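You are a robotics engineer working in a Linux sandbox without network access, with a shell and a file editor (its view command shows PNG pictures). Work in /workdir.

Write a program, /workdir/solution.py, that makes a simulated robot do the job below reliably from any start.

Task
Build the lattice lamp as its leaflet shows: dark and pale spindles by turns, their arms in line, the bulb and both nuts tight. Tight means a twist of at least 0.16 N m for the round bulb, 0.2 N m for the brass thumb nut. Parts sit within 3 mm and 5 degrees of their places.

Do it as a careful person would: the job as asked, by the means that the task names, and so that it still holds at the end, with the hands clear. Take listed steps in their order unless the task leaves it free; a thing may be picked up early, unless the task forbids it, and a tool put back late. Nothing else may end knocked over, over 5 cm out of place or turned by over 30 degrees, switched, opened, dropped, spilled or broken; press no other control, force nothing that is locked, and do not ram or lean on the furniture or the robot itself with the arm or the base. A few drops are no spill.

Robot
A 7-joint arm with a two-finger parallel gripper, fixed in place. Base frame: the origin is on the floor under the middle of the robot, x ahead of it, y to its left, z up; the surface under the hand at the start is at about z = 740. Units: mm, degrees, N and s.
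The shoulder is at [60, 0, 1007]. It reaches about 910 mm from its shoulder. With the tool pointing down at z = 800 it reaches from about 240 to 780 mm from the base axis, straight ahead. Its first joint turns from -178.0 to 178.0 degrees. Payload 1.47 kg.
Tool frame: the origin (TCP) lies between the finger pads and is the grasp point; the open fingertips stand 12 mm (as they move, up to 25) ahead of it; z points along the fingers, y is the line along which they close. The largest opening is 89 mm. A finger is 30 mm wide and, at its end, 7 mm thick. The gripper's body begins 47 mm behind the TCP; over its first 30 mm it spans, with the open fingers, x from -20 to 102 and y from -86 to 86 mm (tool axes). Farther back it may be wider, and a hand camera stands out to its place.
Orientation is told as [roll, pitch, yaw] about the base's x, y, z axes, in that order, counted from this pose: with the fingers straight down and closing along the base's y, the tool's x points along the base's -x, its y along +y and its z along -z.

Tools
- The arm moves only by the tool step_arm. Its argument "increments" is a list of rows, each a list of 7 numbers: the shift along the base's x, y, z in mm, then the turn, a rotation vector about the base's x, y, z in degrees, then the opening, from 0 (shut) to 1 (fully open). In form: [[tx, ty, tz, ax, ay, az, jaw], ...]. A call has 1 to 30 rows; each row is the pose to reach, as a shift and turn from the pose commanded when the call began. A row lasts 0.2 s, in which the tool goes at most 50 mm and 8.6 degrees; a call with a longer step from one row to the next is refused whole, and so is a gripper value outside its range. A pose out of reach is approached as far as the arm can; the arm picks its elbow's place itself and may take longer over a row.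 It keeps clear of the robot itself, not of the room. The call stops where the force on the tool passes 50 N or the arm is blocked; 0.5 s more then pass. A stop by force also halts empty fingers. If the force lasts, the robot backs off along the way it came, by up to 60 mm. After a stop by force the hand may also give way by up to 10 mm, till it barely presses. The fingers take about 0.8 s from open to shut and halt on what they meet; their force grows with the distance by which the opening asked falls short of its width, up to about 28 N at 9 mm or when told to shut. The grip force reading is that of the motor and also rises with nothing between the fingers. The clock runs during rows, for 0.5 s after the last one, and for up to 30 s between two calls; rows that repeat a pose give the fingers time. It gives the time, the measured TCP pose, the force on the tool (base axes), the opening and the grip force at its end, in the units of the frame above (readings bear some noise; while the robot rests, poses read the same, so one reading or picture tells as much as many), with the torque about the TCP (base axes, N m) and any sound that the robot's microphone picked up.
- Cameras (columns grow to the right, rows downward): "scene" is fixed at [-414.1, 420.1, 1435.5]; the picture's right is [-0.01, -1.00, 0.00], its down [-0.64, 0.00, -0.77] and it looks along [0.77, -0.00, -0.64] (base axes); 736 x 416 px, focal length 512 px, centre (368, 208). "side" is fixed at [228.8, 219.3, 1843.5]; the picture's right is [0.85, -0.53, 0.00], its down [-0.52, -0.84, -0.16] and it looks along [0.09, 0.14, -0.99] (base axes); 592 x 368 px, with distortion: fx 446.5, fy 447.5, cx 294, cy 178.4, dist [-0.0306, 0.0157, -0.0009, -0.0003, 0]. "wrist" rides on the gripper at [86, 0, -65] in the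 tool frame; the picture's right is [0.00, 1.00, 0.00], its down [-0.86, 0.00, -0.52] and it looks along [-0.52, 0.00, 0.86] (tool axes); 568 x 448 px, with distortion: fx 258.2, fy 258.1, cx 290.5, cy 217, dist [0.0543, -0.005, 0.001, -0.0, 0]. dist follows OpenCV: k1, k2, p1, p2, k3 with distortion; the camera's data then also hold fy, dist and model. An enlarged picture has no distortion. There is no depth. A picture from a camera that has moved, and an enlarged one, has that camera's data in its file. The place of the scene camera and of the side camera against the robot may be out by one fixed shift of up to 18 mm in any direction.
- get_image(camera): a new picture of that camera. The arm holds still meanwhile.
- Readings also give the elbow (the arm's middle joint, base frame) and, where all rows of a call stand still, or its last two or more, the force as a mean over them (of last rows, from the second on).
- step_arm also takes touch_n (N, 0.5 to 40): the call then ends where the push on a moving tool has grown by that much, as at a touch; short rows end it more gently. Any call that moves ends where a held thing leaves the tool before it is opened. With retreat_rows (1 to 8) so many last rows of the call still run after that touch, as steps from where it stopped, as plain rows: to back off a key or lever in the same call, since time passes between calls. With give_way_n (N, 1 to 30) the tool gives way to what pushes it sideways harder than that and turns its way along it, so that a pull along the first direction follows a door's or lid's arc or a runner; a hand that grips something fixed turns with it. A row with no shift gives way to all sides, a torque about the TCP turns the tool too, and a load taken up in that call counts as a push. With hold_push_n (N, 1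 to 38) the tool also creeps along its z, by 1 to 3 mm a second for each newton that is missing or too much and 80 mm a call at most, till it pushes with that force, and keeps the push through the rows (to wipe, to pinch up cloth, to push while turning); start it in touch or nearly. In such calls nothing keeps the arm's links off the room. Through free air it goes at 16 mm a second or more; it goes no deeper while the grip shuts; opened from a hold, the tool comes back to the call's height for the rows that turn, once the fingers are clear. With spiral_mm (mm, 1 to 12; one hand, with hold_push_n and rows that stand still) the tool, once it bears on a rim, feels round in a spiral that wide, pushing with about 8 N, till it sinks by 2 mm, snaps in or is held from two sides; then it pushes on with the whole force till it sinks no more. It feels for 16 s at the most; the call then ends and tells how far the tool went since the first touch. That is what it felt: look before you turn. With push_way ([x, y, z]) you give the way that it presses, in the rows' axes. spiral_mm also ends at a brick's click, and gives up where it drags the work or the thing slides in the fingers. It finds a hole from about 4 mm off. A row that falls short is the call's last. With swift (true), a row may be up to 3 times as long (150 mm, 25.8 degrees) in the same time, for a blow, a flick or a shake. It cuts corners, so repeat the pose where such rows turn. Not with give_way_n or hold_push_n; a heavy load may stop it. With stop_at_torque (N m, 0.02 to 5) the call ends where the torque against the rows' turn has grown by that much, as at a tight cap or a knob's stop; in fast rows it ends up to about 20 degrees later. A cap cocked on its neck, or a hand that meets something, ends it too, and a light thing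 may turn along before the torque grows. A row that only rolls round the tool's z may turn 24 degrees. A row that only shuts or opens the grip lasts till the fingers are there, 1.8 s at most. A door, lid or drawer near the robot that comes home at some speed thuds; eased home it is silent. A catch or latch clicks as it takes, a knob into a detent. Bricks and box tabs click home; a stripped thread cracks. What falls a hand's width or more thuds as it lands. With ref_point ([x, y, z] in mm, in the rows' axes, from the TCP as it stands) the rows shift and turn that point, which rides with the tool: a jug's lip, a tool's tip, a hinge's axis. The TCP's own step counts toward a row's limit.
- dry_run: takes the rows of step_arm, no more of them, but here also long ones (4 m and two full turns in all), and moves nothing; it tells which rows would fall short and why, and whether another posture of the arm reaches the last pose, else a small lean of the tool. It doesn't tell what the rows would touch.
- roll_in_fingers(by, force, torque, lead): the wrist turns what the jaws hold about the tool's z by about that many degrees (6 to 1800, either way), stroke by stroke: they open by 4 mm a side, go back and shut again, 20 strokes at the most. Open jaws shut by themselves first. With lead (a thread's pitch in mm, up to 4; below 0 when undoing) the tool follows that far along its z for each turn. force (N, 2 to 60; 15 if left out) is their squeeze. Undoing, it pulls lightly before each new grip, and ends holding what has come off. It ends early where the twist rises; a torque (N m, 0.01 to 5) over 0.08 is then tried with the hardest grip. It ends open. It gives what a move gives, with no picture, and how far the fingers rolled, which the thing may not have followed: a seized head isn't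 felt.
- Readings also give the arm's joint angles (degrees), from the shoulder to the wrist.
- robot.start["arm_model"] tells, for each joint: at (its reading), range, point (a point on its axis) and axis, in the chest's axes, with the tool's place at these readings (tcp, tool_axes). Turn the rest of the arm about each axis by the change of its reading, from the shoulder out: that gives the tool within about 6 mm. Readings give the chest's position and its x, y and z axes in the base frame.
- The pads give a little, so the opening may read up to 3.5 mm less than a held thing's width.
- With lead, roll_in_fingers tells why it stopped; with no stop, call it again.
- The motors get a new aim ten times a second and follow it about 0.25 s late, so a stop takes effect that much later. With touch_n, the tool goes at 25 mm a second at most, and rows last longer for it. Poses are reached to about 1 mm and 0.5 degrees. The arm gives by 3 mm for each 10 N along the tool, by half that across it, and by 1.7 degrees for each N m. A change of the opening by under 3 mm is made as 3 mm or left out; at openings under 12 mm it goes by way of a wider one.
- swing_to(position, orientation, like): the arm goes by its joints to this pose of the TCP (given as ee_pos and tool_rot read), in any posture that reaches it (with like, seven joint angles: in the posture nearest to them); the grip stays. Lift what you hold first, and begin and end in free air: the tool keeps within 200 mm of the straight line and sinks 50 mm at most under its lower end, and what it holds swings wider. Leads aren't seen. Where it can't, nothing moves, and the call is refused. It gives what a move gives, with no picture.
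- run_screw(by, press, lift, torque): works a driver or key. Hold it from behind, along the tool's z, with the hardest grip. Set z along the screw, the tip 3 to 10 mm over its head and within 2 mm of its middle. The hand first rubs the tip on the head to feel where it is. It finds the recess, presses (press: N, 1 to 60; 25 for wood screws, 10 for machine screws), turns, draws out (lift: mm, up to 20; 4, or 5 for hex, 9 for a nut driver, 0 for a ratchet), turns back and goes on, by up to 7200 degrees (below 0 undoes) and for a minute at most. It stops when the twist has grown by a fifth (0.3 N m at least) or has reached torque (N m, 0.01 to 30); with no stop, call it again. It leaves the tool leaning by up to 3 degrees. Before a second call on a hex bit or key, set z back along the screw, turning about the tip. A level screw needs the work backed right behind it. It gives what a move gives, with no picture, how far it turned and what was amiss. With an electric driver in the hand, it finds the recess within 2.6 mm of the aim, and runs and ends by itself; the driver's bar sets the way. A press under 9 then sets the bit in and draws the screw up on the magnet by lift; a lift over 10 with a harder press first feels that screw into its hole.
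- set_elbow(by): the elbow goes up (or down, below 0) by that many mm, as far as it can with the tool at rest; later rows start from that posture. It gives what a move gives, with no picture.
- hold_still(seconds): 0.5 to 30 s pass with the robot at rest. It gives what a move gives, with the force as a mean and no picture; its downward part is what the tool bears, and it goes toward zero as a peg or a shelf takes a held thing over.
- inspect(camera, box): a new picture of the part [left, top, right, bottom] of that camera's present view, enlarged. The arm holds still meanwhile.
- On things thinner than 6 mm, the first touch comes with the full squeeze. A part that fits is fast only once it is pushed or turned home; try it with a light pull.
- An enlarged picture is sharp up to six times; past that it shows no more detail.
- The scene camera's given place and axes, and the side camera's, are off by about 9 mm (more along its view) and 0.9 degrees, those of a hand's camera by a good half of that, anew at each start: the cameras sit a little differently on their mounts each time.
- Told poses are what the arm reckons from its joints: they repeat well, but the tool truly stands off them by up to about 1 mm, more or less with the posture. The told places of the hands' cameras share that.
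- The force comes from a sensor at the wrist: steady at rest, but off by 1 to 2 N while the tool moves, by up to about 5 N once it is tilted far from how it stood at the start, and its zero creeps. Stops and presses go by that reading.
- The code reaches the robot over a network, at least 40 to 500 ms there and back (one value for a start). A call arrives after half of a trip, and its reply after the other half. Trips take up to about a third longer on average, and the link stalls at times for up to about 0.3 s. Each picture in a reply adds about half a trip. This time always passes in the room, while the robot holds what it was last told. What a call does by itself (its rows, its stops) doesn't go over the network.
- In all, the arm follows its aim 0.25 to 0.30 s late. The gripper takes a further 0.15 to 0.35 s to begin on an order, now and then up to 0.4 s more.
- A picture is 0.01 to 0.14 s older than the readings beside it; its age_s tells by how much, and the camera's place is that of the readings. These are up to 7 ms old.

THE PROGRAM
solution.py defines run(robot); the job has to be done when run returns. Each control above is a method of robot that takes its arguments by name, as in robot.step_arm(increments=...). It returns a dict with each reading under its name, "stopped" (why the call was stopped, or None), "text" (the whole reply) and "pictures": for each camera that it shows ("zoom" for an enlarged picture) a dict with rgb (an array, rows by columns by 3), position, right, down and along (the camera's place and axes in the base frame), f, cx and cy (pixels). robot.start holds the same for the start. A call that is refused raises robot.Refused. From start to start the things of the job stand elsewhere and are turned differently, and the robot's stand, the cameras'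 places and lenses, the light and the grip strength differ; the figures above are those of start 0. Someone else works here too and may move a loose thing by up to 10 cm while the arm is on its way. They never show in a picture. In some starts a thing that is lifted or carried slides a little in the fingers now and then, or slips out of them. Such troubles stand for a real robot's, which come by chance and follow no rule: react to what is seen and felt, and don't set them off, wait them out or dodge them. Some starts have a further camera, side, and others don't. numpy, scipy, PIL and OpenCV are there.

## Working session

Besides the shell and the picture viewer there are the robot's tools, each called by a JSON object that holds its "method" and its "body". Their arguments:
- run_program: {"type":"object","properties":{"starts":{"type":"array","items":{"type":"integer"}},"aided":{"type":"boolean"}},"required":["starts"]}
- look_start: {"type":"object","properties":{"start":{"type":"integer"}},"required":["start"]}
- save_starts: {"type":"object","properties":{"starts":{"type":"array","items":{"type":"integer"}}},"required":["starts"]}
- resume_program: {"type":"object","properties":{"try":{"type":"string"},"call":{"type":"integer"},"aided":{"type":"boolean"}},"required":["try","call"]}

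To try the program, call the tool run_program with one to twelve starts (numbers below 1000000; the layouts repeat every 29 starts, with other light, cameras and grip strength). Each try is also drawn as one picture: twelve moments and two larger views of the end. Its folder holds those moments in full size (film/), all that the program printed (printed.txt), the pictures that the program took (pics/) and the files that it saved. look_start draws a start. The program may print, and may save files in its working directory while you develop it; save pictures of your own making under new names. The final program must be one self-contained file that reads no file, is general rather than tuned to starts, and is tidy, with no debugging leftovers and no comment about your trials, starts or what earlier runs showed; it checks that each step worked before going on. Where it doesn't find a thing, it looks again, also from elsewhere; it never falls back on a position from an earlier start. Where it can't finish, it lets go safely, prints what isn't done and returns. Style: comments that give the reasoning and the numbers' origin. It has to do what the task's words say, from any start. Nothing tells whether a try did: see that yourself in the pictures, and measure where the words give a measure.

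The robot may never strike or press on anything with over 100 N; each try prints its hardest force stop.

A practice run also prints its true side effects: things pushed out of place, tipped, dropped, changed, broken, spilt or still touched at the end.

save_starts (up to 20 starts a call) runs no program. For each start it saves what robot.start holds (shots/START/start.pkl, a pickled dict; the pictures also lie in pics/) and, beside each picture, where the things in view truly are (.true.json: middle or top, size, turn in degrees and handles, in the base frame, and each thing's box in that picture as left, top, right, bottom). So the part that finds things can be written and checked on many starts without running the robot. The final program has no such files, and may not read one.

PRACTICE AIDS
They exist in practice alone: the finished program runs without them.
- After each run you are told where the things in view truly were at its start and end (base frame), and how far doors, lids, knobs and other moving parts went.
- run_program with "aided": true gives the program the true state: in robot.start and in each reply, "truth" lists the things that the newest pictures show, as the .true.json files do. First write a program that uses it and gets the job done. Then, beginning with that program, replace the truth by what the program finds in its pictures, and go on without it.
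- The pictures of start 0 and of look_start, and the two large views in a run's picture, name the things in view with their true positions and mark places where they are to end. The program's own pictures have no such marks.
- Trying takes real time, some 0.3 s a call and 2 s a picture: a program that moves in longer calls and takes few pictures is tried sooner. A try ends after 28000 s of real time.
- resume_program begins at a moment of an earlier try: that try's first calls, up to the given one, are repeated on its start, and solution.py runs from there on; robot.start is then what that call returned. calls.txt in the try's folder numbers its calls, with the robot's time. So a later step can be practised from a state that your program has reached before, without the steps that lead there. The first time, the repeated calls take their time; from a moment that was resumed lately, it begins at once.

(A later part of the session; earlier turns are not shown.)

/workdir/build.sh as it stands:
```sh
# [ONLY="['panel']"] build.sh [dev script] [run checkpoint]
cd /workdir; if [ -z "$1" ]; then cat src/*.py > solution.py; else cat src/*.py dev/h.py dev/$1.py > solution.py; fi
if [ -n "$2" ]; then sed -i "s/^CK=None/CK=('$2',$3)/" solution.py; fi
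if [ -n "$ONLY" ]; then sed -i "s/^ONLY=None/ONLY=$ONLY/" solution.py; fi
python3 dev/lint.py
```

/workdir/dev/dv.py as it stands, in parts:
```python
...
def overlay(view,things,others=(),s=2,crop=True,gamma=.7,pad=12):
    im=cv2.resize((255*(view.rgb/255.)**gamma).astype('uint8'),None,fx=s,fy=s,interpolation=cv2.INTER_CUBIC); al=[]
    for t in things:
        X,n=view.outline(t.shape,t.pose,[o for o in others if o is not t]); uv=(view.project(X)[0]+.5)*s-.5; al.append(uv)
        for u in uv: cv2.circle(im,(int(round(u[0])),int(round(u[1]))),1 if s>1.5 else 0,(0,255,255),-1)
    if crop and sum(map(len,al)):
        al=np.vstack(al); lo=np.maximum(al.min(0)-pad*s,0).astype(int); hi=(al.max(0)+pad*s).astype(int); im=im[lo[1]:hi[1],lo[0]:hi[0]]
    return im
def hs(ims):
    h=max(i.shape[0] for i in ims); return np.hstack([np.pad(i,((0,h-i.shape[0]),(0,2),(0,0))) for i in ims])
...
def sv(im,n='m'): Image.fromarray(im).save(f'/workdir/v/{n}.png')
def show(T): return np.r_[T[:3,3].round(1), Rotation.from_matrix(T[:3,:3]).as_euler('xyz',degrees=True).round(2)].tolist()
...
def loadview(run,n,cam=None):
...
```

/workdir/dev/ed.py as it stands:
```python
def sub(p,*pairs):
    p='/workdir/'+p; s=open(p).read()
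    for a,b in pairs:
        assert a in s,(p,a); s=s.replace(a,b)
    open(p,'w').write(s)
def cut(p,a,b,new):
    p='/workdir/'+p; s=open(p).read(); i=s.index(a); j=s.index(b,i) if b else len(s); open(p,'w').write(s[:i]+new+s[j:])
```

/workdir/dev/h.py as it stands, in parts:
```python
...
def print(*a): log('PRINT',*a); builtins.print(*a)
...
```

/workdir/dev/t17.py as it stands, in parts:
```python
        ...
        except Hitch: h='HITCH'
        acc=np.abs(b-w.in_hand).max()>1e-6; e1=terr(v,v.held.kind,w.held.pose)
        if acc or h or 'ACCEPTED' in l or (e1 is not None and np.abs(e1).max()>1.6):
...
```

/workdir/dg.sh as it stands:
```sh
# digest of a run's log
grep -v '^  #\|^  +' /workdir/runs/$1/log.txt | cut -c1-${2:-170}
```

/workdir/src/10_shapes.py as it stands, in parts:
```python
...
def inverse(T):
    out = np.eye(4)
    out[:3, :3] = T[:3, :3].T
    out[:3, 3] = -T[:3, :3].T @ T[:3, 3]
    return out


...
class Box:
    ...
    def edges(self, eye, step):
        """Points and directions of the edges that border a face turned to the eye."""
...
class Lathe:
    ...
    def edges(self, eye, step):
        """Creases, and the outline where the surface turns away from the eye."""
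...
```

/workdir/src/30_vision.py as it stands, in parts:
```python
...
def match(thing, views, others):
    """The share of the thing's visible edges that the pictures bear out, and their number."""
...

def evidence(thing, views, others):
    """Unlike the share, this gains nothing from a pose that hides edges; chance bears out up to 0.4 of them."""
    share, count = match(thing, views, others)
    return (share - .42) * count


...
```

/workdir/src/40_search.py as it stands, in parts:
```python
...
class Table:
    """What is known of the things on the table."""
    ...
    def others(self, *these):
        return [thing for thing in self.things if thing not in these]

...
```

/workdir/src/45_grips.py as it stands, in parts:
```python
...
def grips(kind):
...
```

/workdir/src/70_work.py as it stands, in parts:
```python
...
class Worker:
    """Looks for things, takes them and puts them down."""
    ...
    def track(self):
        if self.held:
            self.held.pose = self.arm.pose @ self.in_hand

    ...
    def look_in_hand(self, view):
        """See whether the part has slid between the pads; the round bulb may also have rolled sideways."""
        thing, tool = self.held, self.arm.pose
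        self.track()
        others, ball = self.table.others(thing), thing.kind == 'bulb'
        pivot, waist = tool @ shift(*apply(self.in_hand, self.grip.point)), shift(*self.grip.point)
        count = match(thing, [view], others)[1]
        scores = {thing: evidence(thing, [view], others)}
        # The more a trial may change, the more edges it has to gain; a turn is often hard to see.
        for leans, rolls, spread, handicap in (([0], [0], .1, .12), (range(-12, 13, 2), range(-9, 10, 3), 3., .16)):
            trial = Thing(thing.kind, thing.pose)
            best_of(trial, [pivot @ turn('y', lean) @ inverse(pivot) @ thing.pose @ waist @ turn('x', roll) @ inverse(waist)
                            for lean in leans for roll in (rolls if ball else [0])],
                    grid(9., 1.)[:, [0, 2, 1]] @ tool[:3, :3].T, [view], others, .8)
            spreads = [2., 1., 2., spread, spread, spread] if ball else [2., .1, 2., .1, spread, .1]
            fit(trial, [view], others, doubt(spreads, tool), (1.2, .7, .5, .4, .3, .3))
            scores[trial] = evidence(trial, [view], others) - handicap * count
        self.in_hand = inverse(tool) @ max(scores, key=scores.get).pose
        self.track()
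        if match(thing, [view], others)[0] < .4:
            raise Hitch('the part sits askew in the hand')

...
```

```bash
cd /workdir; sed -i 's/acc=np.abs(b-w.in_hand).max()>1e-6;/acc=bool(np.abs(b-w.in_hand).max()>1e-6);/' dev/t17.py; (python3 dev/t17.py 029_start8 029_start19 029_start4 029_start0 > /tmp/a.txt & python3 dev/t17.py 030_start6 030_start7 030_start3 > /tmp/b.txt; wait); cat /tmp/a.txt /tmp/b.txt | cut -c1-170
```

```text
8 88 bulb was ACC  0.87 moved [ 6.3 -0.1  5.8] [ 0. -0.  0.] err None None 0.6s
8 161 bulb was   0.85 moved [ 0. -0. -0.] [-0. -0. -0.] err None None 0.6s
8 193 bulb was ACC  0.79 moved [ 1.8 -1.3  0.4] [ 4.3  6.6 -0.2] err None None 0.8s
8 199 bulb was ACC  0.77 moved [-2.1 -0.2 -3.5] [ 0.1 -0.  -0. ] err None None 0.7s
8 278 post was ACC  0.79 moved [ 0.8 -0.  -1.2] [ 0.  0. -0.] err [ 1.1  0.9  1.7 -0.2] [ 0.9 -0.5  1.2 -0.3] 0.3s
8 495 pale spindle was ACC  0.79 moved [ 0.1 -0.   4.9] [ 0. -0. -0.] err [-0.   0.2 -3.9 -0.2] [-0.1  0.2  1.  -0.2] 0.4s
8 589 post was ACC  0.76 moved [-1.9 -0.1 -3.4] [-0.  -7.2 -0. ] err [ 0.2 -0.5 -1.   0.9] [-1.8  2.7 -2.1 -6.1] 0.2s
8 715 pale spindle was ACC  0.75 moved [-0.4 -0.   4.6] [-0.  -0.1 -0. ] err [-0.1  0.6 -3.3  0.9] [ 0.8 -0.2  1.2  0.9] 0.4s
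8 743 dark spindle was ACC  0.84 moved [-0.3 -0.   5.2] [-0. -0.  0.] err [-0.6 -0.  -3.9 -0.3] [-0.3 -0.3  1.2 -0.3] 0.4s
19 173 post was ACC  0.78 moved [ 1.5  0.  -0.4] [ 0. -0. -0.] err [ 0.8  1.8 -0.5  1.9] [0.7 0.4 0.2 1.9] 0.3s
19 296 dark spindle was ACC  0.8 moved [0.1 0.  1.4] [-0. -0. -0.] err [ 0.6 -0.1 -1.3 -0.3] [ 0.9 -0.3  0.1 -0.3] 0.4s
4 406 post was ACC  0.67 moved [10.9  0.1  5.6] [-0. 20.  0.] err [  1.7   4.5 -11.4  21.9] [0.7 0.9 0.2 2.2] 0.2s
0 234 pale spindle was ACC  0.8 moved [0.3 0.  3.6] [-0.  0. -0.] err [ 0.5  0.3 -3.2 -0.2] [ 0.3  0.5  0.4 -0.2] 0.4s
6 88 bulb was ACC  0.9 moved [2.3 3.2 3.2] [-8.7  9.7 -5.2] err None None 0.6s
6 488 post was ACC  0.76 moved [5.6 0.  7. ] [-0.  0.  0.] err [ 0.   0.4 -8.3  0.7] [0.2 0.2 0.7 0.7] 0.3s
6 577 pale spindle was ACC  0.73 moved [ 0.2 -0.1  7.3] [-0.  0. -0.] err [ 0.6  0.3 -7.2 -0.1] [ 0.8  0.3  0.1 -0.1] 0.4s
6 660 pale spindle was ACC  0.74 moved [0.2 0.  3.5] [-0. -0.  0.] err [-0.1  0.8 -3.2 -0.2] [-0.3  1.   0.2 -0.2] 0.4s
6 840 dark spindle    0.73 moved [0. 0. 0.] [-0. -0.  0.] err [-0.6  2.1  0.7 -0. ] [-0.6  2.1  0.7 -0. ] 0.4s
6 927 dark spindle was ACC  0.79 moved [ 0.  -0.1  3.6] [-0. -0. -0.] err [ 0.4  0.3 -3.1 -0.3] [ 0.5  0.3  0.6 -0.2] 0.4s
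7 392 post was ACC  0.83 moved [1.5 0.  0. ] [ 0.1 -0.1  0. ] err [ 0.1 -0.3 -0.2 -0.2] [-1.1  0.4 -0.6 -0.4] 0.3s
7 554 dark spindle was ACC  0.79 moved [-0.4  0.   4.3] [ 0.  -0.1 -0. ] err [ 0.1 -0.2 -4.1 -0.2] [-0.1  0.   0.2 -0.1] 0.4s
3 568 dark spindle   HITCH 0.32 moved [-0.  0.  0.] [-0. -0. -0.] err [ 1.9 -6.7 19.4 24.8] [ 1.9 -6.7 19.4 24.8] 0.4s
3 787 dark spindle    0.4 moved [ 0.  0. -0.] [ 0. -0. -0.] err [-0.3 -3.7 14.6 29.7] [-0.3 -3.7 14.6 29.7] 0.4s
```

```bash
cd /workdir; cat > dev/t26.py <<'E'
exec(open('/workdir/dev/dv.py').read())
import types
ims=[]
for run,n in (('029_start8',589),('030_start6',88)):
    v=loadview(run,n); w=Worker.__new__(Worker); w.held=v.held; w.in_hand=v.d['in_hand']; w.grip=grips(v.held.kind)[v.d['grip']]
    w.arm=types.SimpleNamespace(pose=v.tool); w.table=Table(v.camera); w.table.things=v.things; w.track()
    ims.append(overlay(v,[w.held],v.things,s=1.3)); print(match(w.held,[v],w.table.others(w.held)),show(w.in_hand))
    _ev=evidence
    def evidence(t,V,o):
        r=_ev(t,V,o); print('  ',round(r),match(t,V,o),show(inverse(v.tool)@t.pose)); return r
    w.look_in_hand(v); evidence=_ev
    ims.append(overlay(v,[w.held],v.things,s=1.3))
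sv(hs(ims))
E
python3 dev/t26.py; grep -B3 -A12 "^in hand 589" runs/029_start8/log.txt | cut -c1-160
```

```text
(np.float64(0.8908948872595615), 186) [-28.3, -0.0, 55.6, 180.0, -45.2, -0.0]
   88 (np.float64(0.8908948872595615), 186) [-28.3, 0.0, 55.6, 180.0, -45.2, -0.0]
   91 (np.float64(0.9052868009735076), 188) [-28.0, -0.1, 55.4, 179.94, -45.2, -0.0]
   131 (np.float64(0.755915383092233), 390) [-32.7, -0.1, 49.2, 180.0, -52.43, -0.0]
(np.float64(0.5494184584131329), 156) [-32.8, -0.0, 57.8, 180.0, -35.88, -0.0]
   20 (np.float64(0.5494184584131329), 156) [-32.8, 0.0, 57.8, 180.0, -35.88, -0.0]
   77 (np.float64(0.91394104813156), 155) [-33.1, -0.1, 59.1, -180.0, -35.9, -0.0]
   91 (np.float64(0.8994453170037819), 190) [-24.7, 9.9, 63.8, 169.88, -26.19, 0.06]
take 581 0.93/768 [-0.3, -0.2, -0.3, -0.1, 0.1, -0.1] TRUE [-0.6, -0.7, 50.4] tilt 61 vs 60.8 w 23.9
  #586 6x[-0.1,0.2,176,0,-0,0,0] -> [418.1,405.2,1020.3] F[0.2,-0.6,-0.5] T[0.09,0.02,-0.02] w23.9  
  #587 15x[182,-310.5,0,65.4,-6,70.9,0] -> [600.4,93.9,1021.4] F[0.2,-0.8,-0.2] T[0.08,0.04,-0.01] w23.9 j[-4,38,-2,61,37,110,-127] 
in hand 589 0.76/390 0.89/186 0.89/186 0.76/390 [-0.0, -0.0, 0.0, -0.0, -0.0, 0.0] ACCEPTED TRUE [-1.8, 2.7, -2.1] tilt 1 vs 7.1
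refit plinth 0.86/148 [1.0, 1.0, 0.1, 0.0, -0.0, 0.0]
  #590 3x[0.6,1.4,-0,6,4.1,0.1,0] -> [600.2,96.4,1020.2] F[0.5,-0.7,0.2] T[0.05,0.03,0] w23.9  
  #591 3x[0,0,-13.2,0,0,0,0]{'touch_n': 6.0} -> [600.3,96.6,1008.9] F[0,-0.5,2.4] T[0.08,0.07,-0.01] w23.9  
  #592 6x[0,0,-8.5,0,0,0,0]{'touch_n': 14.0} -> [600.4,96.6,1008.7] F[0.2,-0.3,0.8] T[0.1,0.09,0] w23.9  stopped in row 6: TOUCH; the commanded pose now lies on
  #593 2x[1.9,-0.5,-1.7,-0,0.3,-0.5,0] -> [601.5,95.8,1008.4] F[-1.2,0.1,4.1] T[0.17,0.18,0.01] w23.9  
  #594 5x[0,0,-7.5,-0,0,0,0]{'touch_n': 14.0} -> [602,95.7,1008.2] F[-2.2,-1.7,15.6] T[0.26,0.36,0.02] w23.9  
  #595 1x[-0.7,-0.4,0,-0,0,0,0]{'touch_n': 14.0} -> [601.7,95.8,1008.1] F[0.3,-0.3,15.2] T[0.3,0.21,-0.01] w23.9  
  #596 2x[-0.4,1.4,7.5,-0,0,0,0] -> [602,96.2,1008.1] F[0.6,-0.8,2.7] T[0.11,0.05,-0.02] w23.9  
  #597 5x[0,0,-7.5,-0,0,0,0]{'touch_n': 14.0} -> [601.6,96.5,1007.9] F[-0.8,-1.4,15.6] T[0.2,0.31,0.05] w23.9  
  #598 1x[-0.5,-0.6,0,-0,0,0,0]{'touch_n': 14.0} -> [601.2,96.6,1007.8] F[0.1,-0.3,15.9] T[0.26,0.23,0.01] w23.9  
  #599 2x[-0.8,-0,7.5,-0,0,0,0] -> [601,96.2,1007.8] F[1.5,0.5,2.5] T[0.16,0.03,0] w23.9  
  #600 5x[0,0,-7.5,-0,0,0,0]{'touch_n': 14.0} -> [600.7,95.7,1007.7] F[1,-0.1,14.2] T[0.26,0.17,0] w23.9  
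```

View /workdir/v/m.png

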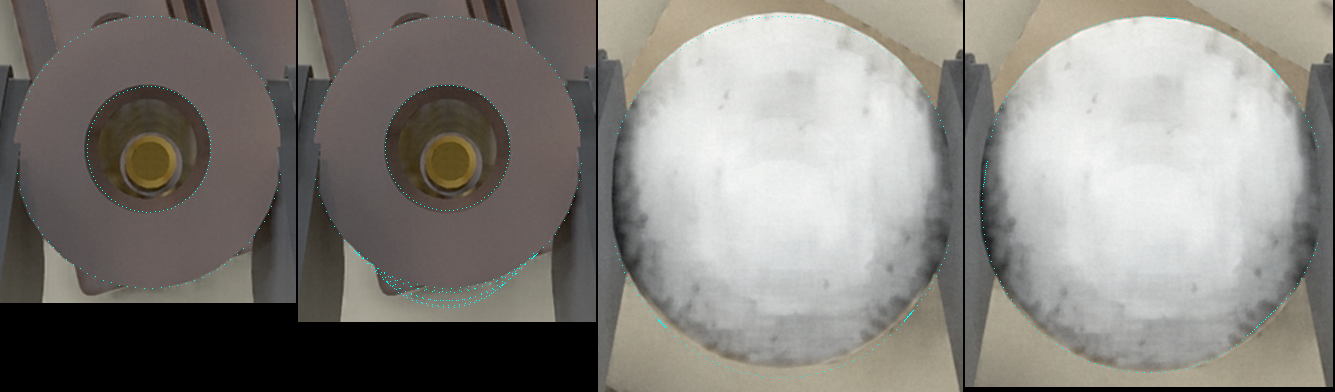

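```bash
cd /workdir; python3 - <<'E'
exec(open('dev/ed.py').read())
sub('src/30_vision.py',
 ('def evidence(thing, views, others):','def evidence(thing, views, others, most=np.inf):'),
 ('return (share - .42) * count','return (share - .42) * min(count, most)'))
sub('src/70_work.py',
 ('scores[trial] = evidence(trial, [view], others) - handicap * count','scores[trial] = evidence(trial, [view], others, count) - handicap * count'),
 ("# The more a trial may change, the more edges it has to gain; a turn is often hard to see.","# The more a trial may change, the more it has to gain; seen end on, a turn only heaps up edges."))
E
(python3 dev/t17.py 029_start8 029_start19 029_start4 029_start0 > /tmp/a.txt & python3 dev/t17.py 030_start6 030_start7 030_start3 > /tmp/b.txt; wait); cat /tmp/a.txt /tmp/b.txt | cut -c1-170 | grep -E "bulb|post"; bash build.sh x6
```

```text
8 88 bulb was ACC  0.87 moved [ 6.3 -0.1  5.8] [ 0. -0.  0.] err None None 0.6s
8 161 bulb was   0.85 moved [ 0. -0. -0.] [-0. -0. -0.] err None None 0.7s
8 193 bulb was ACC  0.79 moved [ 1.8 -1.3  0.4] [ 4.3  6.6 -0.2] err None None 1.0s
8 199 bulb was ACC  0.77 moved [-2.1 -0.2 -3.5] [ 0.1 -0.  -0. ] err None None 0.9s
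8 278 post was ACC  0.79 moved [ 0.8 -0.  -1.2] [ 0.  0. -0.] err [ 1.1  0.9  1.7 -0.2] [ 0.9 -0.5  1.2 -0.3] 0.3s
8 589 post was   0.89 moved [ 0. -0.  0.] [-0. -0.  0.] err [ 0.2 -0.5 -1.   0.9] [ 0.2 -0.5 -1.   0.9] 0.3s
19 173 post was ACC  0.78 moved [ 1.5  0.  -0.4] [ 0. -0. -0.] err [ 0.8  1.8 -0.5  1.9] [0.7 0.4 0.2 1.9] 0.2s
4 406 post was ACC  0.67 moved [10.9  0.1  5.6] [-0. 20.  0.] err [  1.7   4.5 -11.4  21.9] [0.7 0.9 0.2 2.2] 0.3s
6 88 bulb was ACC  0.91 moved [-0.3 -0.1  1.3] [ 0. -0.  0.] err None None 0.6s
6 488 post was ACC  0.76 moved [5.6 0.  7. ] [-0.  0.  0.] err [ 0.   0.4 -8.3  0.7] [0.2 0.2 0.7 0.7] 0.3s
7 392 post was ACC  0.83 moved [1.5 0.  0. ] [ 0.1 -0.1  0. ] err [ 0.1 -0.3 -0.2 -0.2] [-1.1  0.4 -0.6 -0.4] 0.3s
```

{"method": "run_program", "body": {"starts": [5,9,11,12], "aided": true}}

```text
start 5: the program ran to its end; ended at 1680 s after 826 calls; force stops 0; side effects: none; picture: runs/031_start5/film.png
truly, at the start (base frame, mm): weighted lamp plinth middle [543.0, 321.0, 845.0], turned -37.0 degrees; dark spindle middle [272.0, 739.0, 780.0], turned 109.0 degrees; dark spindle middle [326.0, 614.0, 791.0], turned -50.0 degrees; dark spindle middle [425.0, 655.0, 780.0], turned 122.0 degrees; dark spindle middle [388.0, 541.0, 791.0], turned -50.0 degrees; dark spindle middle [419.0, 505.0, 791.0], turned -50.0 degrees; pale spindle middle [656.0, 158.0, 791.0], turned -48.0 degrees; pale spindle middle [645.0, 65.0, 780.0], turned -37.0 degrees; pale spindle middle [720.0, 87.0, 791.0], turned -48.0 degrees; pale spindle middle [752.0, 51.0, 791.0], turned -48.0 degrees; pale spindle middle [846.0, -37.0, 780.0], turned 79.0 degrees; bored post middle [134.0, 543.0, 771.0], turned 46.0 degrees; bored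 post middle [172.0, 650.0, 771.0], turned 40.0 degrees; bored post middle [597.0, 458.0, 771.0], turned 18.0 degrees; bored post middle [150.0, 372.0, 771.0], turned -45.0 degrees; middle rail middle [206.0, 405.0, 750.0], turned -53.0 degrees
truly, at the end (base frame, mm): weighted lamp plinth middle [543.0, 321.0, 845.0], turned -37.0 degrees; dark spindle middle [546.0, 266.0, 895.0], turned -38.0 degrees; dark spindle middle [517.0, 287.0, 813.0], turned -37.0 degrees; dark spindle middle [488.0, 309.0, 895.0], turned 143.0 degrees; dark spindle middle [460.0, 331.0, 813.0], turned 143.0 degrees; dark spindle middle [574.0, 244.0, 813.0], turned 143.0 degrees; pale spindle middle [460.0, 331.0, 895.0], turned -37.0 degrees; pale spindle middle [546.0, 266.0, 813.0], turned 143.0 degrees; pale spindle middle [489.0, 309.0, 813.0], turned 143.0 degrees; pale spindle middle [574.0, 244.0, 895.0], turned -37.0 degrees; pale spindle middle [517.0, 288.0, 895.0], turned -37.0 degrees; bored post middle [435.0, 350.0, 895.0], turned 34.0 degrees; bored post middle [599.0, 225.0, 813.0], turned 19.0 degrees; bored post middle [599.0, 225.0, 895.0], turned 13.0 degrees; bored post middle [435.0, 349.0, 813.0], turned -66.0 degrees; middle rail middle [517.0, 288.0, 854.0], turned -37.0 degrees
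undone []

start 9: the program ran to its end; ended at 1755 s after 815 calls; force stops 2, the hardest at 56 N; side effects: none; picture: runs/031_start9/film.png
truly, at the start (base frame, mm): weighted lamp plinth middle [534.0, 410.0, 845.0], turned -40.0 degrees; dark spindle middle [267.0, 764.0, 780.0], turned 30.0 degrees; dark spindle middle [358.0, 682.0, 780.0], turned -175.0 degrees; dark spindle middle [409.0, 659.0, 780.0], turned -174.0 degrees; dark spindle middle [347.0, 575.0, 791.0], turned -42.0 degrees; dark spindle middle [383.0, 543.0, 791.0], turned -42.0 degrees; pale spindle middle [535.0, 186.0, 780.0], turned 61.0 degrees; pale spindle middle [661.0, 120.0, 791.0], turned -46.0 degrees; pale spindle middle [694.0, 86.0, 791.0], turned -46.0 degrees; pale spindle middle [728.0, 51.0, 791.0], turned -46.0 degrees; pale spindle middle [762.0, 17.0, 791.0], turned -46.0 degrees; bored post middle [295.0, 507.0, 783.0], turned 116.0 degrees; bored post middle [229.0, 445.0, 771.0], turned 61.0 degrees; bored post middle [214.0, 337.0, 771.0], turned 0.0 degrees; bored post middle [153.0, 370.0, 771.0], turned -120.0 degrees; middle rail middle [106.0, 511.0, 750.0], turned -80.0 degrees
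truly, at the end (base frame, mm): weighted lamp plinth middle [534.0, 411.0, 845.0], turned -40.0 degrees; dark spindle middle [479.0, 401.0, 895.0], turned 140.0 degrees; dark spindle middle [562.0, 332.0, 813.0], turned 140.0 degrees; dark spindle middle [534.0, 355.0, 895.0], turned 140.0 degrees; dark spindle middle [451.0, 425.0, 813.0], turned 139.0 degrees; dark spindle middle [507.0, 378.0, 813.0], turned -40.0 degrees; pale spindle middle [506.0, 379.0, 895.0], turned 139.0 degrees; pale spindle middle [451.0, 425.0, 895.0], turned -41.0 degrees; pale spindle middle [534.0, 355.0, 813.0], turned 139.0 degrees; pale spindle middle [479.0, 402.0, 813.0], turned 140.0 degrees; pale spindle middle [561.0, 332.0, 895.0], turned -40.0 degrees; bored post middle [428.0, 445.0, 895.0], turned 120.0 degrees; bored post middle [585.0, 312.0, 895.0], turned 67.0 degrees; bored post middle [428.0, 445.0, 813.0], turned -11.0 degrees; bored post middle [585.0, 312.0, 813.0], turned -92.0 degrees; middle rail middle [506.0, 378.0, 854.0], turned -40.0 degrees
panel: stopped in row 5: the force on the tool passed its limit at 56 N (the readings are from after the stop); the commanded pose is now the measured one
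panel: stopped in row 5: the force on the tool passed its limit at 55 N (the readings are from after the stop); the commanded pose is now the measured one
undone []

start 11: the program ran to its end; ended at 1818 s after 828 calls; force stops 0; side effects: none; picture: runs/031_start11/film.png
truly, at the start (base frame, mm): weighted lamp plinth middle [486.0, 285.0, 845.0], turned -49.0 degrees; dark spindle middle [311.0, 665.0, 780.0], turned 157.0 degrees; dark spindle middle [295.0, 575.0, 791.0], turned -45.0 degrees; dark spindle middle [418.0, 599.0, 780.0], turned -137.0 degrees; dark spindle middle [421.0, 544.0, 780.0], turned -69.0 degrees; dark spindle middle [486.0, 445.0, 780.0], turned 115.0 degrees; pale spindle middle [599.0, 107.0, 791.0], turned -39.0 degrees; pale spindle middle [636.0, 77.0, 791.0], turned -39.0 degrees; pale spindle middle [673.0, 46.0, 791.0], turned -39.0 degrees; pale spindle middle [710.0, 16.0, 791.0], turned -39.0 degrees; pale spindle middle [852.0, 1.0, 780.0], turned 134.0 degrees; bored post middle [318.0, 463.0, 771.0], turned -43.0 degrees; bored post middle [241.0, 688.0, 771.0], turned 177.0 degrees; bored post middle [308.0, 152.0, 771.0], turned -4.0 degrees; bored post middle [239.0, 267.0, 771.0], turned 35.0 degrees; middle rail middle [220.0, 369.0, 750.0], turned -44.0 degrees
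truly, at the end (base frame, mm): weighted lamp plinth middle [486.0, 285.0, 845.0], turned -49.0 degrees; dark spindle middle [430.0, 285.0, 895.0], turned 131.0 degrees; dark spindle middle [501.0, 203.0, 813.0], turned -42.0 degrees; dark spindle middle [477.0, 230.0, 895.0], turned -49.0 degrees; dark spindle middle [406.0, 312.0, 813.0], turned -49.0 degrees; dark spindle middle [454.0, 257.0, 813.0], turned 131.0 degrees; pale spindle middle [478.0, 230.0, 813.0], turned 130.0 degrees; pale spindle middle [430.0, 284.0, 813.0], turned 130.0 degrees; pale spindle middle [406.0, 311.0, 895.0], turned -49.0 degrees; pale spindle middle [501.0, 203.0, 895.0], turned -50.0 degrees; pale spindle middle [454.0, 258.0, 895.0], turned 130.0 degrees; bored post middle [522.0, 180.0, 813.0], turned 13.0 degrees; bored post middle [521.0, 180.0, 895.0], turned 173.0 degrees; bored post middle [386.0, 334.0, 813.0], turned 10.0 degrees; bored post middle [386.0, 335.0, 895.0], turned 32.0 degrees; middle rail middle [454.0, 257.0, 854.0], turned -49.0 degrees
undone []

start 12: the program ran to its end; ended at 2292 s after 1033 calls; force stops 0; side effects: none; picture: runs/031_start12/film.png
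truly, at the start (base frame, mm): weighted lamp plinth middle [488.0, -106.0, 845.0], turned -90.0 degrees; dark spindle middle [499.0, 350.0, 780.0], turned -175.0 degrees; dark spindle middle [555.0, 246.0, 791.0], turned -90.0 degrees; dark spindle middle [554.0, 198.0, 791.0], turned -90.0 degrees; dark spindle middle [623.0, 169.0, 780.0], turned 1.0 degrees; dark spindle middle [554.0, 102.0, 791.0], turned -90.0 degrees; pale spindle middle [472.0, -298.0, 791.0], turned -86.0 degrees; pale spindle middle [400.0, -360.0, 780.0], turned 55.0 degrees; pale spindle middle [478.0, -394.0, 791.0], turned -86.0 degrees; pale spindle middle [481.0, -442.0, 791.0], turned -86.0 degrees; pale spindle middle [487.0, -568.0, 780.0], turned 174.0 degrees; bored post middle [287.0, 81.0, 771.0], turned 131.0 degrees; bored post middle [666.0, 280.0, 771.0], turned -149.0 degrees; bored post middle [510.0, 91.0, 765.0], turned -114.0 degrees; bored post middle [618.0, 17.0, 771.0], turned 51.0 degrees; middle rail middle [319.0, 299.0, 750.0], turned -92.0 degrees
truly, at the end (base frame, mm): weighted lamp plinth middle [486.0, -105.0, 845.0], turned -90.0 degrees; dark spindle middle [444.0, -178.0, 813.0], turned -91.0 degrees; dark spindle middle [443.0, -34.0, 813.0], turned 90.0 degrees; dark spindle middle [444.0, -106.0, 813.0], turned -90.0 degrees; dark spindle middle [444.0, -70.0, 895.0], turned 89.0 degrees; dark spindle middle [444.0, -142.0, 895.0], turned -91.0 degrees; pale spindle middle [444.0, -34.0, 895.0], turned -92.0 degrees; pale spindle middle [444.0, -178.0, 895.0], turned 89.0 degrees; pale spindle middle [444.0, -141.0, 813.0], turned 90.0 degrees; pale spindle middle [444.0, -69.0, 813.0], turned 90.0 degrees; pale spindle middle [444.0,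 -106.0, 895.0], turned 88.0 degrees; bored post middle [444.0, -3.0, 813.0], turned 132.0 degrees; bored post middle [443.0, -3.0, 895.0], turned -150.0 degrees; bored post middle [444.0, -209.0, 895.0], turned -68.0 degrees; bored post middle [444.0, -209.0, 813.0], turned 30.0 degrees; middle rail middle [444.0, -106.0, 854.0], turned -90.0 degrees
middle rail: the part slipped out
middle rail: the part slipped out
upper right post: the looks do not agree
upper right post: the part is not seen to sit right
upper spindle 3: the part slipped out
left nut: the fingers did not close on the part
undone []
```

```bash
cd /workdir; F='/PRINT|False|^\+|sight|along|arms|PUSHED|STARTED/'; for s in 5 9 11 12; do echo "== $s"; bash dg.sh 031_start$s 170 | awk "$F"; done; grep -n -B9 "PRINT panel: stopped" runs/031_start9/log.txt | cut -c1-200
```

```text
== 5
plan bulb cost 11.2 tilt -75 final False take [807.4, -110.9, 778.2, -158.0, 3.5, -66.5] put [686.9, -61.0, 805.7, -116.0, -58.5, 14.7] 0.1s
plan bulb cost 8.6 tilt -75 final False take [807.6, -111.4, 778.9, -157.8, 3.6, -67.0] put [686.9, -61.0, 805.7, -116.0, -58.5, 14.7] 0.1s
STARTED THREAD
plan upper spindle 3 cost 6.1 tilt -30 final False take [844.0, -38.7, 820.7, 180.0, -30.0, 19.8] put [718.5, 88.2, 831.7, 180.0, -30.0, -60.0] 0.2s
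plan upper spindle 3 cost 3.6 tilt -30 final False take [844.9, -38.0, 820.8, -180.0, -29.9, 19.1] put [718.5, 88.2, 831.7, 180.0, -30.0, -60.0] 0.2s
STARTED THREAD
arms 0.1(0.1) 0.0(0.2) 0.2(0.0) 1.5(-1.3) 0.5(-1.3) 0.4(-0.2) -0.0(0.2) 0.7(-0.5) 0.4(-0.2) -0.3(0.5)
plan panel cost 5.8 tilt 30 final False take [776.1, 201.7, 901.9, -176.2, 29.9, 150.3] put [89.5, 571.5, 889.7, 180.0, 30.0, -150.0] 0.1s
plan panel cost 3.0 tilt 30 final False take [776.2, 202.0, 901.9, -176.4, 29.9, 150.2] put [84.8, 582.8, 889.7, -180.0, 30.0, -165.0] 0.1s
along panel 774 0.79/180 change in panel axes [3.3, -0.3, -1.6, -0.1, -1.3, -0.0]
sight panel [0.9, 0.3, -0.6, -3.3, -0.5, -0.1]
sight panel [1.7, 0.5, -2.1, 1.6, -0.6, -0.0]
sight panel [-1.1, 0.4, 1.4, 1.4, 0.1, -0.2]
PRINT undone []
== 9
arms 0.8(-0.7) 0.0(-0.9) -0.3(0.4) 1.8(-1.6) -0.7(0.9) 0.4(-0.2) -2.1(1.3) 0.2(-1.0) 0.7(-1.6) -0.4(0.5)
plan panel cost 9.0 tilt 30 final False take [734.7, 296.0, 900.8, 178.6, 30.0, 131.9] put [503.5, 204.4, 889.7, 180.0, 30.0, -60.0] 0.1s
plan panel cost 6.3 tilt 30 final False take [734.7, 295.9, 900.8, 178.7, 30.0, 131.9] put [447.0, 278.0, 889.7, 180.0, 30.0, 135.0] 0.1s
PRINT panel: stopped in row 5: the force on the tool passed its limit at 56 N (the readings are from after the stop); the commanded pose is now the measured one
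PRINT panel: stopped in row 5: the force on the tool passed its limit at 55 N (the readings are from after the stop); the commanded pose is now the measured one
along panel 748 0.64/205 change in panel axes [15.9, -0.4, -6.7, -0.0, -6.2, -0.0]
sight panel [0.3, -0.5, 0.1, -3.8, 0.2, 0.1]
sight panel [0.1, -0.8, -4.8, 1.6, -1.5, -0.5]
sight panel [3.5, 1.1, -1.3, -3.3, -0.5, -0.1]
sight panel [3.6, 1.1, -1.8, 0.1, -0.4, 0.0]
sight panel [1.2, -0.4, 0.4, -0.2, -0.2, 0.2]
PRINT undone []
== 11
PUSHED FLAT lower spindle 5
PUSHED FLAT upper spindle 4
PUSHED FLAT lower spindle 5
PUSHED FLAT upper spindle 4
PUSHED FLAT lower spindle 5
PUSHED FLAT upper spindle 4
arms -0.7(0.7) 0.5(-0.6) 26.1(-19.2) -0.2(0.2) -4.3(4.3) -0.4(-0.6) 0.1(-1.1) -0.2(-0.8) -0.2(0.2) -1.6(0.5)
arms -0.6(0.5) 0.8(-0.8) 24.8(-17.8) -0.7(0.7) -3.6(3.5) -0.0(-1.0) -0.0(-1.0) -0.3(-0.8) 0.1(-0.2) -1.5(0.4)
arms -0.0(-0.0) 1.0(-1.0) 17.9(-11.0) 0.2(-0.3) -3.6(3.5) -0.7(-0.4) -0.7(-0.3) -0.5(-0.5) 0.4(-0.5) -1.6(0.6)
along panel 778 0.79/222 change in panel axes [1.8, -0.2, -0.8, -0.1, -0.7, 0.0]
sight panel [1.4, 0.4, -0.9, -3.4, -0.1, -0.1]
sight panel [0.9, 0.3, -1.6, 0.2, -0.1, -0.0]
sight panel [-0.2, -1.0, 0.1, -0.2, -0.1, -0.0]
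PRINT undone []
== 12
plan bulb cost 5.3 tilt 24 final False take [440.6, -630.2, 771.8, -179.5, -46.4, 2.1] put [351.9, -473.4, 812.5, -180.0, 24.0, -135.0] 0.1s
plan bulb cost 2.8 tilt 24 final False take [441.1, -630.3, 772.5, -178.6, -46.4, 2.9] put [359.6, -471.3, 812.5, 180.0, 24.0, -15.0] 0.1s
PRINT middle rail: the part slipped out
+ middle rail 0.43/0.76 [318.3, 299.3, 739.9, 0.0, 0.0, 88.0] TRUE [-0.3, -0.3, 0.1] tilt 0 vs 0.0 yaw 0.0
PRINT middle rail: the part slipped out
+ middle rail 0.39/0.72 [333.5, 347.6, 739.8, -0.0, -0.0, 80.9] TRUE [-0.5, 0.4, 0.2] tilt 0 vs 0.0 yaw 0.1
PRINT upper right post: the looks do not agree
judge 540 upper right post False 0.00/0 [0.0, 0.0, 0.0, 0.0, -0.0, -0.0] TRUE [0.1, 0.2, -81.2] tilt 0 vs 0.1
judge 574 upper right post False 0.88/436 [-0.3, -0.2, 3.1, 1.5, -0.5, 0.0] TRUE [0.5, -0.7, -2.2] tilt 0 vs 1.6
PRINT upper right post: the part is not seen to sit right
PRINT upper spindle 3: the part slipped out
+ pale spindle 0.18/0.75 [487.3, -569.1, 740.0, -0.0, -0.1, -6.0] TRUE [-0.2, 0.0, 0.0] tilt 0 vs 0.1 yaw -0.0
PRINT left nut: the fingers did not close on the part
+ nut 0.57/0.78 [345.7, -340.3, 740.1, 0.0, -0.0, -0.0] 
arms -1.7(1.9) 0.5(-0.3) 1.3(-2.2) -1.3(0.5) -0.9(0.1) -0.4(0.6) 1.4(-1.3) -2.2(0.3) -2.6(0.8) 0.0(-0.9)
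along panel 961 0.86/226 change in panel axes [0.5, 0.0, -0.2, 0.0, -0.2, -0.0]
sight panel [2.2, 0.1, -0.6, -3.5, -0.4, 0.0]
sight panel [-3.3, 1.2, -1.8, 3.7, 1.2, 0.4]
sight panel [2.9, 0.6, -0.4, -3.4, -0.5, 0.1]
sight panel [2.6, 0.3, -0.5, -3.4, -0.4, 0.1]
sight panel [4.4, 0.3, -1.4, 0.0, -0.9, 0.1]
sight panel [0.3, -0.2, 0.6, -0.1, -0.1, 0.1]
PRINT undone []
692-lowered [0.8, -0.3, -0.6] calls 3
693-  #701 1x[0,0,0,0,0,0,0.1] -> [412,313.4,887.9] F[0,1.1,0.3] T[-0.11,-0.03,-0.06] w6.1  
694-  #702 8x[4.8,-4.8,8.9,21.1,21.1,0,0.1] -> [417.2,308.3,896.3] F[-0.2,0.8,0.1] T[-0.12,-0.04,-0.01] w6.1  
695-  #703 4x[-21.2,21.2,5,0,0,0,0.1] -> [395.7,329.5,901.5] F[0,0.7,0.2] T[-0.1,-0.02,-0.01] w6.1  
696-  #705 1x[0,0,0,0,0,0,0] -> [396,329.2,901.3] F[-0.1,0.7,0.2] T[-0.11,-0.03,-0.02] w2.9  
697-  #707 4x[0,0,30,0,0,0,0] -> [395.9,329.1,931.5] F[-0.1,0.9,-0.3] T[-0.12,-0.02,-0.02] w2.9  
698-  #708 7x[0,-0.2,230,0.1,-0,0.1,0] -> [395.2,329.1,1161.8] F[0,1.1,-0.1] T[-0.14,0.01,-0.01] w2.9  
699-  #709 4x[47.5,86.3,0,-2.3,2,4.7,0] -> [443.2,414.8,1161.5] F[-0.2,0.8,-0.1] T[-0.1,-0.01,-0.01] w2.9  
700-  #710 6x[32.5,35.3,-207.3,-0,0,-0,0] -> [471.7,452.4,1109.3] F[-0.4,0.6,0.9] T[-0.06,-0.02,0] w2.9  stopped in row 5: the force on the tool passed its limit at 56 N (the readings are from after t
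701:PRINT panel: stopped in row 5: the force on the tool passed its limit at 56 N (the readings are from after the stop); the commanded pose is now the measured one
--
711-lowered [0.7, 2.1, -6.5] calls 5
712-  #720 1x[0,0,0,0,0,0,0.1] -> [361.9,365.8,895.1] F[-0.2,0.8,0.5] T[-0.12,-0.04,-0.01] w6.1  
713-  #721 1x[-0.3,0.3,2.7,0.1,0.1,0,0.1] -> [361.2,365.3,897.3] F[0,0.5,-0.1] T[-0.09,-0.01,-0.01] w6.1  
714-  #722 1x[0,0,5,0,0,0,0.1] -> [361.2,365.4,901.9] F[0,0.8,0.3] T[-0.11,-0.01,-0.01] w6.1  
715-  #724 1x[0,0,0,0,0,0,0] -> [361.2,365.5,901.9] F[0,0.8,0.3] T[-0.1,-0.01,-0.01] w2.9  
716-  #726 4x[0,0,30,0,0,0,0] -> [361.5,365.3,932.4] F[-0.3,0.6,-0.2] T[-0.07,-0.04,-0.01] w2.9  
717-  #727 7x[0.5,0.2,230.2,0.2,-0,-0,0] -> [361.8,365,1161.8] F[0.4,1.1,-0.1] T[-0.12,0.06,-0.01] w2.9  
718-  #728 4x[79.3,48.4,0,-2.5,2.2,5,0] -> [441.7,413.4,1161.4] F[0,1.1,0] T[-0.13,0,0] w2.9  
719-  #729 6x[34.5,37.5,-207.3,-0,0,-0,0] -> [472.9,452.8,1094] F[-0.5,1.5,0.2] T[-0.19,-0.1,-0.01] w2.9  stopped in row 5: the force on the tool passed its limit at 55 N (the readings are from after 
720:PRINT panel: stopped in row 5: the force on the tool passed its limit at 55 N (the readings are from after the stop); the commanded pose is now the measured one
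```

```bash
cd /workdir; cat dev/ty.py; python3 dev/ty.py 031_start11 | tail -42 | cut -c1-150; grep CHECKPOINT runs/031_start11/log.txt | tail -14 | cut -c12-50 | tr '\n' ';'
```

```text
# true yaw (against the plinth) of the spindles on the lamp, whenever it changes
import sys,glob,pickle,re,numpy as np
run=sys.argv[1]; last={}
for n in sorted(int(re.findall(r'\d+',f.split('/')[-1])[0]) for f in glob.glob(f'/workdir/runs/{run}/v/*.pkl')):
    d=pickle.load(open(f'/workdir/runs/{run}/v/{n}.pkl','rb')); T=d['truth'] or []
    if not d['things']: continue
    P=d['things'][0][1]; py=np.degrees(np.arctan2(P[1,0],P[0,0]))
    for q in T:
        if 'spindle' in q['name']:
            c=(np.array(q['centre'])-P[:3,3])@P[:3,:3]
            if abs(c[1]+42.5)<4 and abs(c[0])<80 and min(abs(c[2]-73),abs(c[2]-155))<4:
                key=(int(c[2]>100),int(round(c[0]/36))); y=round((q['yaw']-py+90)%180-90)
                if key not in last or abs(last[key]-y)>1: print(n,key,y,q['tilt'],c.round(1)); last[key]=y
186 (0, 2) 0 0 [ 72.4 -42.2  73.8]
215 (0, -2) 0 0 [-71.9 -43.   74.1]
244 (0, 1) 0 0 [ 36.6 -42.3  74.2]
272 (0, 0) 0 0 [  0.4 -42.6  74.3]
301 (0, -1) 0 0 [-35.8 -42.9  74.5]
427 (1, 2) 0 0 [ 71.7 -42.1 156.4]
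455 (1, -2) 0 0 [-72.2 -42.6 156.5]
482 (1, 1) 0 0 [ 36.2 -41.7 156.5]
511 (1, 0) 0 0 [ 1.000e-01 -4.200e+01  1.565e+02]
539 (1, -1) 0 0 [-36.  -42.3 156.5]
612 (0, 2) 26 0 [ 72.6 -42.5  74.5]
684 (0, 2) 24 0 [ 73.2 -42.8  74.5]
717 (0, 2) 18 0 [ 73.2 -42.8  74.5]
751 (0, 2) 7 0 [ 73.2 -42.8  74.5]
272 BUILD lower spindle 2 t 487.6;314 BUILD middle rail t 556.0;343 BUILD upper left post t 603.5;371 BUILD upper right post t 640.1;399 BUILD upper spindle 5 t 683.8;427 BUILD upper spindle 1 t 722.4;455 BUILD upper spindle 4 t 761.7;482 BUILD upper spindle 3 t 800.8;511 BUILD upper spindle 2 t 847.0;551 BUILD top rail t 913.5;579 BUILD left nut t 958.0;612 BUILD right nut t 1176.7;745 BUILD panel t 1690.2;826 end t 1814.5;
```

```bash
cd /workdir; awk '/PUSHED FLAT/{c++} c<3 && /CHECKPOINT.*right nut/{p=1} p&&c<3' runs/031_start11/log.txt | tail -42 | cut -c1-170
```

```text
  #648 1x[0,0,0,0,0,0,1] -> [521.8,179.2,1080] F[0.5,1.5,0.5] T[-0.23,0.06,-0.02] w88.9  
  #649 9x[-69.4,179.4,-16.8,-4.6,2.9,62.7,1] -> [451.9,358.8,1063] F[0.8,1.2,0.6] T[-0.19,0.09,-0.02] w88.9 j[23,14,24,84,-8,86,-42] 
  #652 12x[-99,-101.2,0,0.1,-0.1,89.9,1] -> [352.8,257.6,1062.8] F[0.7,1.7,0.8] T[-0.27,0.11,-0.04] w88.9 j[23,-21,17,122,4,75,-143] 
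  #655 20x[58.2,-48,-0,7.6,3,-145.8,1] -> [411,209.6,1063.3] F[1,1.7,0.8] T[-0.28,0.13,0] w88.9 j[-3,-18,29,118,10,76,-12] 
  #656 17x[43,-51.1,0.1,3,6.8,-124,1] -> [454.8,158.3,1063.6] F[0.5,1.7,0] T[-0.27,0.06,0] w88.9 j[-25,-16,39,114,14,78,100] 
  #657 set_elbow{'by': 200} -> [454.8,158.4,1063.6] F[0.4,1.7,0] T[-0.27,0.05,-0.01] w88.9  
  #660 12x[98.5,101.2,-0.4,-0.1,-0.1,89.8,1] -> [553.3,259.8,1063.1] F[1,1.2,0.4] T[-0.21,0.11,0.02] w88.9 j[-9,27,50,75,-18,90,39] 
  #663 1x[0,0,0,0,0,0,0] -> [552.9,259.8,1062.9] F[0.7,1.3,0.2] T[-0.21,0.08,0.02] w0.0  
  #664 1x[-0.2,0.1,19.8,0.1,-0.1,-0.1,0] -> [552.9,259.8,1082.3] F[0.6,1.4,0.5] T[-0.23,0.07,0] w0.0  
  #665 19x[-90,-88.3,0,31.6,12.2,-135.7,0] -> [462.9,170.6,1083] F[0.6,1.1,0.6] T[-0.22,0.09,-0.04] w0.0 j[-24,-35,33,133,42,57,130] 
  #666 8x[0,0,-260.1,0,-0,0,0] -> [462.7,171.6,821.9] F[0.6,1.3,0.7] T[-0.23,0.1,-0.05] w0.0  
  #667 4x[8.3,7.2,-0,-0,-0,-0,0]{'touch_n': 3.0} -> [470.9,178.3,822.6] F[1,1,0.8] T[-0.2,0.15,-0.02] w0.0  
  #668 21x[7.5,6.6,-0,-0,-0,-0,0]{'touch_n': 3.0} -> [472.8,180.4,822.8] F[-0.6,1.2,0.5] T[-0.23,0.09,-0.04] w0.0 j[-13,6,44,146,77,2,92] stopped in row 9: TOUCH; the com
  #669 5x[-9.9,-8.9,0,0,-0.2,-0.1,0] -> [463.4,171.4,822.8] F[0.6,1.5,0.8] T[-0.25,0.1,-0.04] w0.0  
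PUSHED FLAT lower spindle 5
  #670 1x[0,0,0,0,0,0,0] -> [463.3,171.5,822.7] F[0.6,1.7,0.8] T[-0.28,0.1,-0.05] w0.0  
  #671 6x[0.4,0,182,-0,0.2,0,0] -> [463.3,171.3,1005.3] F[0.4,1.6,0.5] T[-0.24,0.06,-0.07] w0.0  
  #672 21x[42.4,73.9,0,-21.9,3.8,146.6,0] -> [505.5,245.4,1004.8] F[0.6,2,0] T[-0.28,0.07,0.04] w0.0 j[-5,31,50,77,-21,101,37] 
  #673 5x[8.5,19.1,0,2.8,16.8,31.9,0] -> [514.9,263.8,1004.9] F[0.7,2,0.3] T[-0.24,0.07,0.07] w0.0  
  #674 3x[0,-0,-100,-0,0,0,0] -> [514.4,264.5,904] F[1,1.6,0.3] T[-0.18,0.09,0.04] w0.0  
  #675 4x[-8.3,-7.2,0,-0,0,0,0]{'touch_n': 3.0} -> [506.1,257.5,905] F[0.5,1.8,0.2] T[-0.22,0.04,0.06] w0.0  
  #676 21x[-7.5,-6.6,0,-0,0,0,0]{'touch_n': 3.0} -> [501.6,253.7,905.3] F[1.1,2.2,0.5] T[-0.22,0.07,0.04] w0.0 j[1,48,51,73,-31,105,10] stopped in row 16: TOUCH; the comm
  #677 6x[12.6,10.8,-0.5,0.2,0,0.2,0] -> [514.1,264.3,903.7] F[0.8,2.4,0] T[-0.28,0.09,0.08] w0.0  
PUSHED FLAT upper spindle 4
  #678 6x[-20.8,-12.2,175.2,0,0,0.1,0] -> [493.5,252.2,1079.8] F[0.9,1.9,0.2] T[-0.25,0.1,0.04] w0.0  
  #679 1x[0,0,0,0,0,0,1] -> [493.4,252.2,1079.4] F[1,1.7,0.3] T[-0.21,0.08,0.04] w88.9  
  #680 8x[-41.4,106.4,-16.8,24.6,-11.1,47.9,1] -> [451.5,358.7,1062] F[0.7,1.6,0.4] T[-0.25,0.09,-0.01] w88.9  
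  #681 1x[0,-0,0,0,0,0,1] -> [451.9,358.5,1062.1] F[0.9,1.5,0.3] T[-0.24,0.1,-0.01] w88.9  
  #682 set_elbow{'by': 200} -> [452,358.5,1062.1] F[0.8,1.6,0.3] T[-0.26,0.09,-0.02] w88.9  
  #685 12x[-99,-101.2,1.1,-0.1,0.1,89.8,1] -> [353.1,256.8,1063.1] F[0.7,1.7,0.5] T[-0.26,0.08,-0.02] w88.9 j[-5,-26,38,121,14,77,-152] 
  #686 set_elbow{'by': 200} -> [353.2,257.1,1063] F[0.8,1.6,0.5] T[-0.26,0.1,-0.02] w88.9  
  #689 20x[58,-47.9,0.1,7.3,3.1,-145.9,1] -> [411.3,209.3,1063.3] F[0.7,1.6,0.4] T[-0.26,0.09,0] w88.9 j[-27,-24,47,117,19,79,-20] 
  #690 17x[43,-50.9,-0,2.9,6.8,-124,1] -> [454.4,158.4,1063.5] F[0.6,1.5,0.5] T[-0.25,0.07,-0.01] w88.9 j[-60,-34,61,112,33,86,84] 
  #691 set_elbow{'by': 200} -> [454.1,158.5,1063.2] F[0.5,1.4,0.7] T[-0.23,0.06,0] w88.9  
  #694 12x[99.2,101,-0.1,-0.1,0.2,90,1] -> [553.7,259.5,1063.2] F[1,1.7,0.4] T[-0.27,0.12,0.01] w88.9 j[-9,27,51,74,-18,91,39] 
  #697 1x[0,0,0,0,0,0,0] -> [553.5,259.2,1063.1] F[0.9,1.8,0.5] T[-0.29,0.11,0.01] w0.0  
  #698 1x[0.1,-0.2,19.9,-0.1,0.1,-0.2,0] -> [553.3,258.5,1082.8] F[0.6,1.4,0.2] T[-0.23,0.06,0.02] w0.0  
  #699 19x[-90.6,-87.7,0,31.5,11.7,-135.7,0] -> [462.7,171.3,1083.4] F[0.5,1.2,0.4] T[-0.22,0.06,-0.05] w0.0 j[-25,-36,34,133,43,57,130] 
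  #700 8x[0,0,-260.3,0,-0,0,0] -> [462.4,171.8,823.6] F[0.3,1.5,0.7] T[-0.26,0.08,-0.07] w0.0  
  #701 4x[8.3,7.2,-0,-0,-0,-0,0]{'touch_n': 3.0} -> [470.5,178.4,822.9] F[0.4,1.1,0.5] T[-0.2,0.07,-0.04] w0.0  
  #702 21x[7.5,6.6,-0,-0,-0,-0,0]{'touch_n': 3.0} -> [472.9,181.1,823.1] F[-0.8,0.8,1.1] T[-0.25,0.12,-0.03] w0.0 j[-14,6,45,146,80,2,89] stopped in row 11: TOUCH; the co
  #703 5x[-10,-9.6,-0.3,-0.1,0.2,-0,0] -> [463.6,170.7,822.8] F[0.8,1.4,0.7] T[-0.25,0.13,-0.04] w0.0  
```

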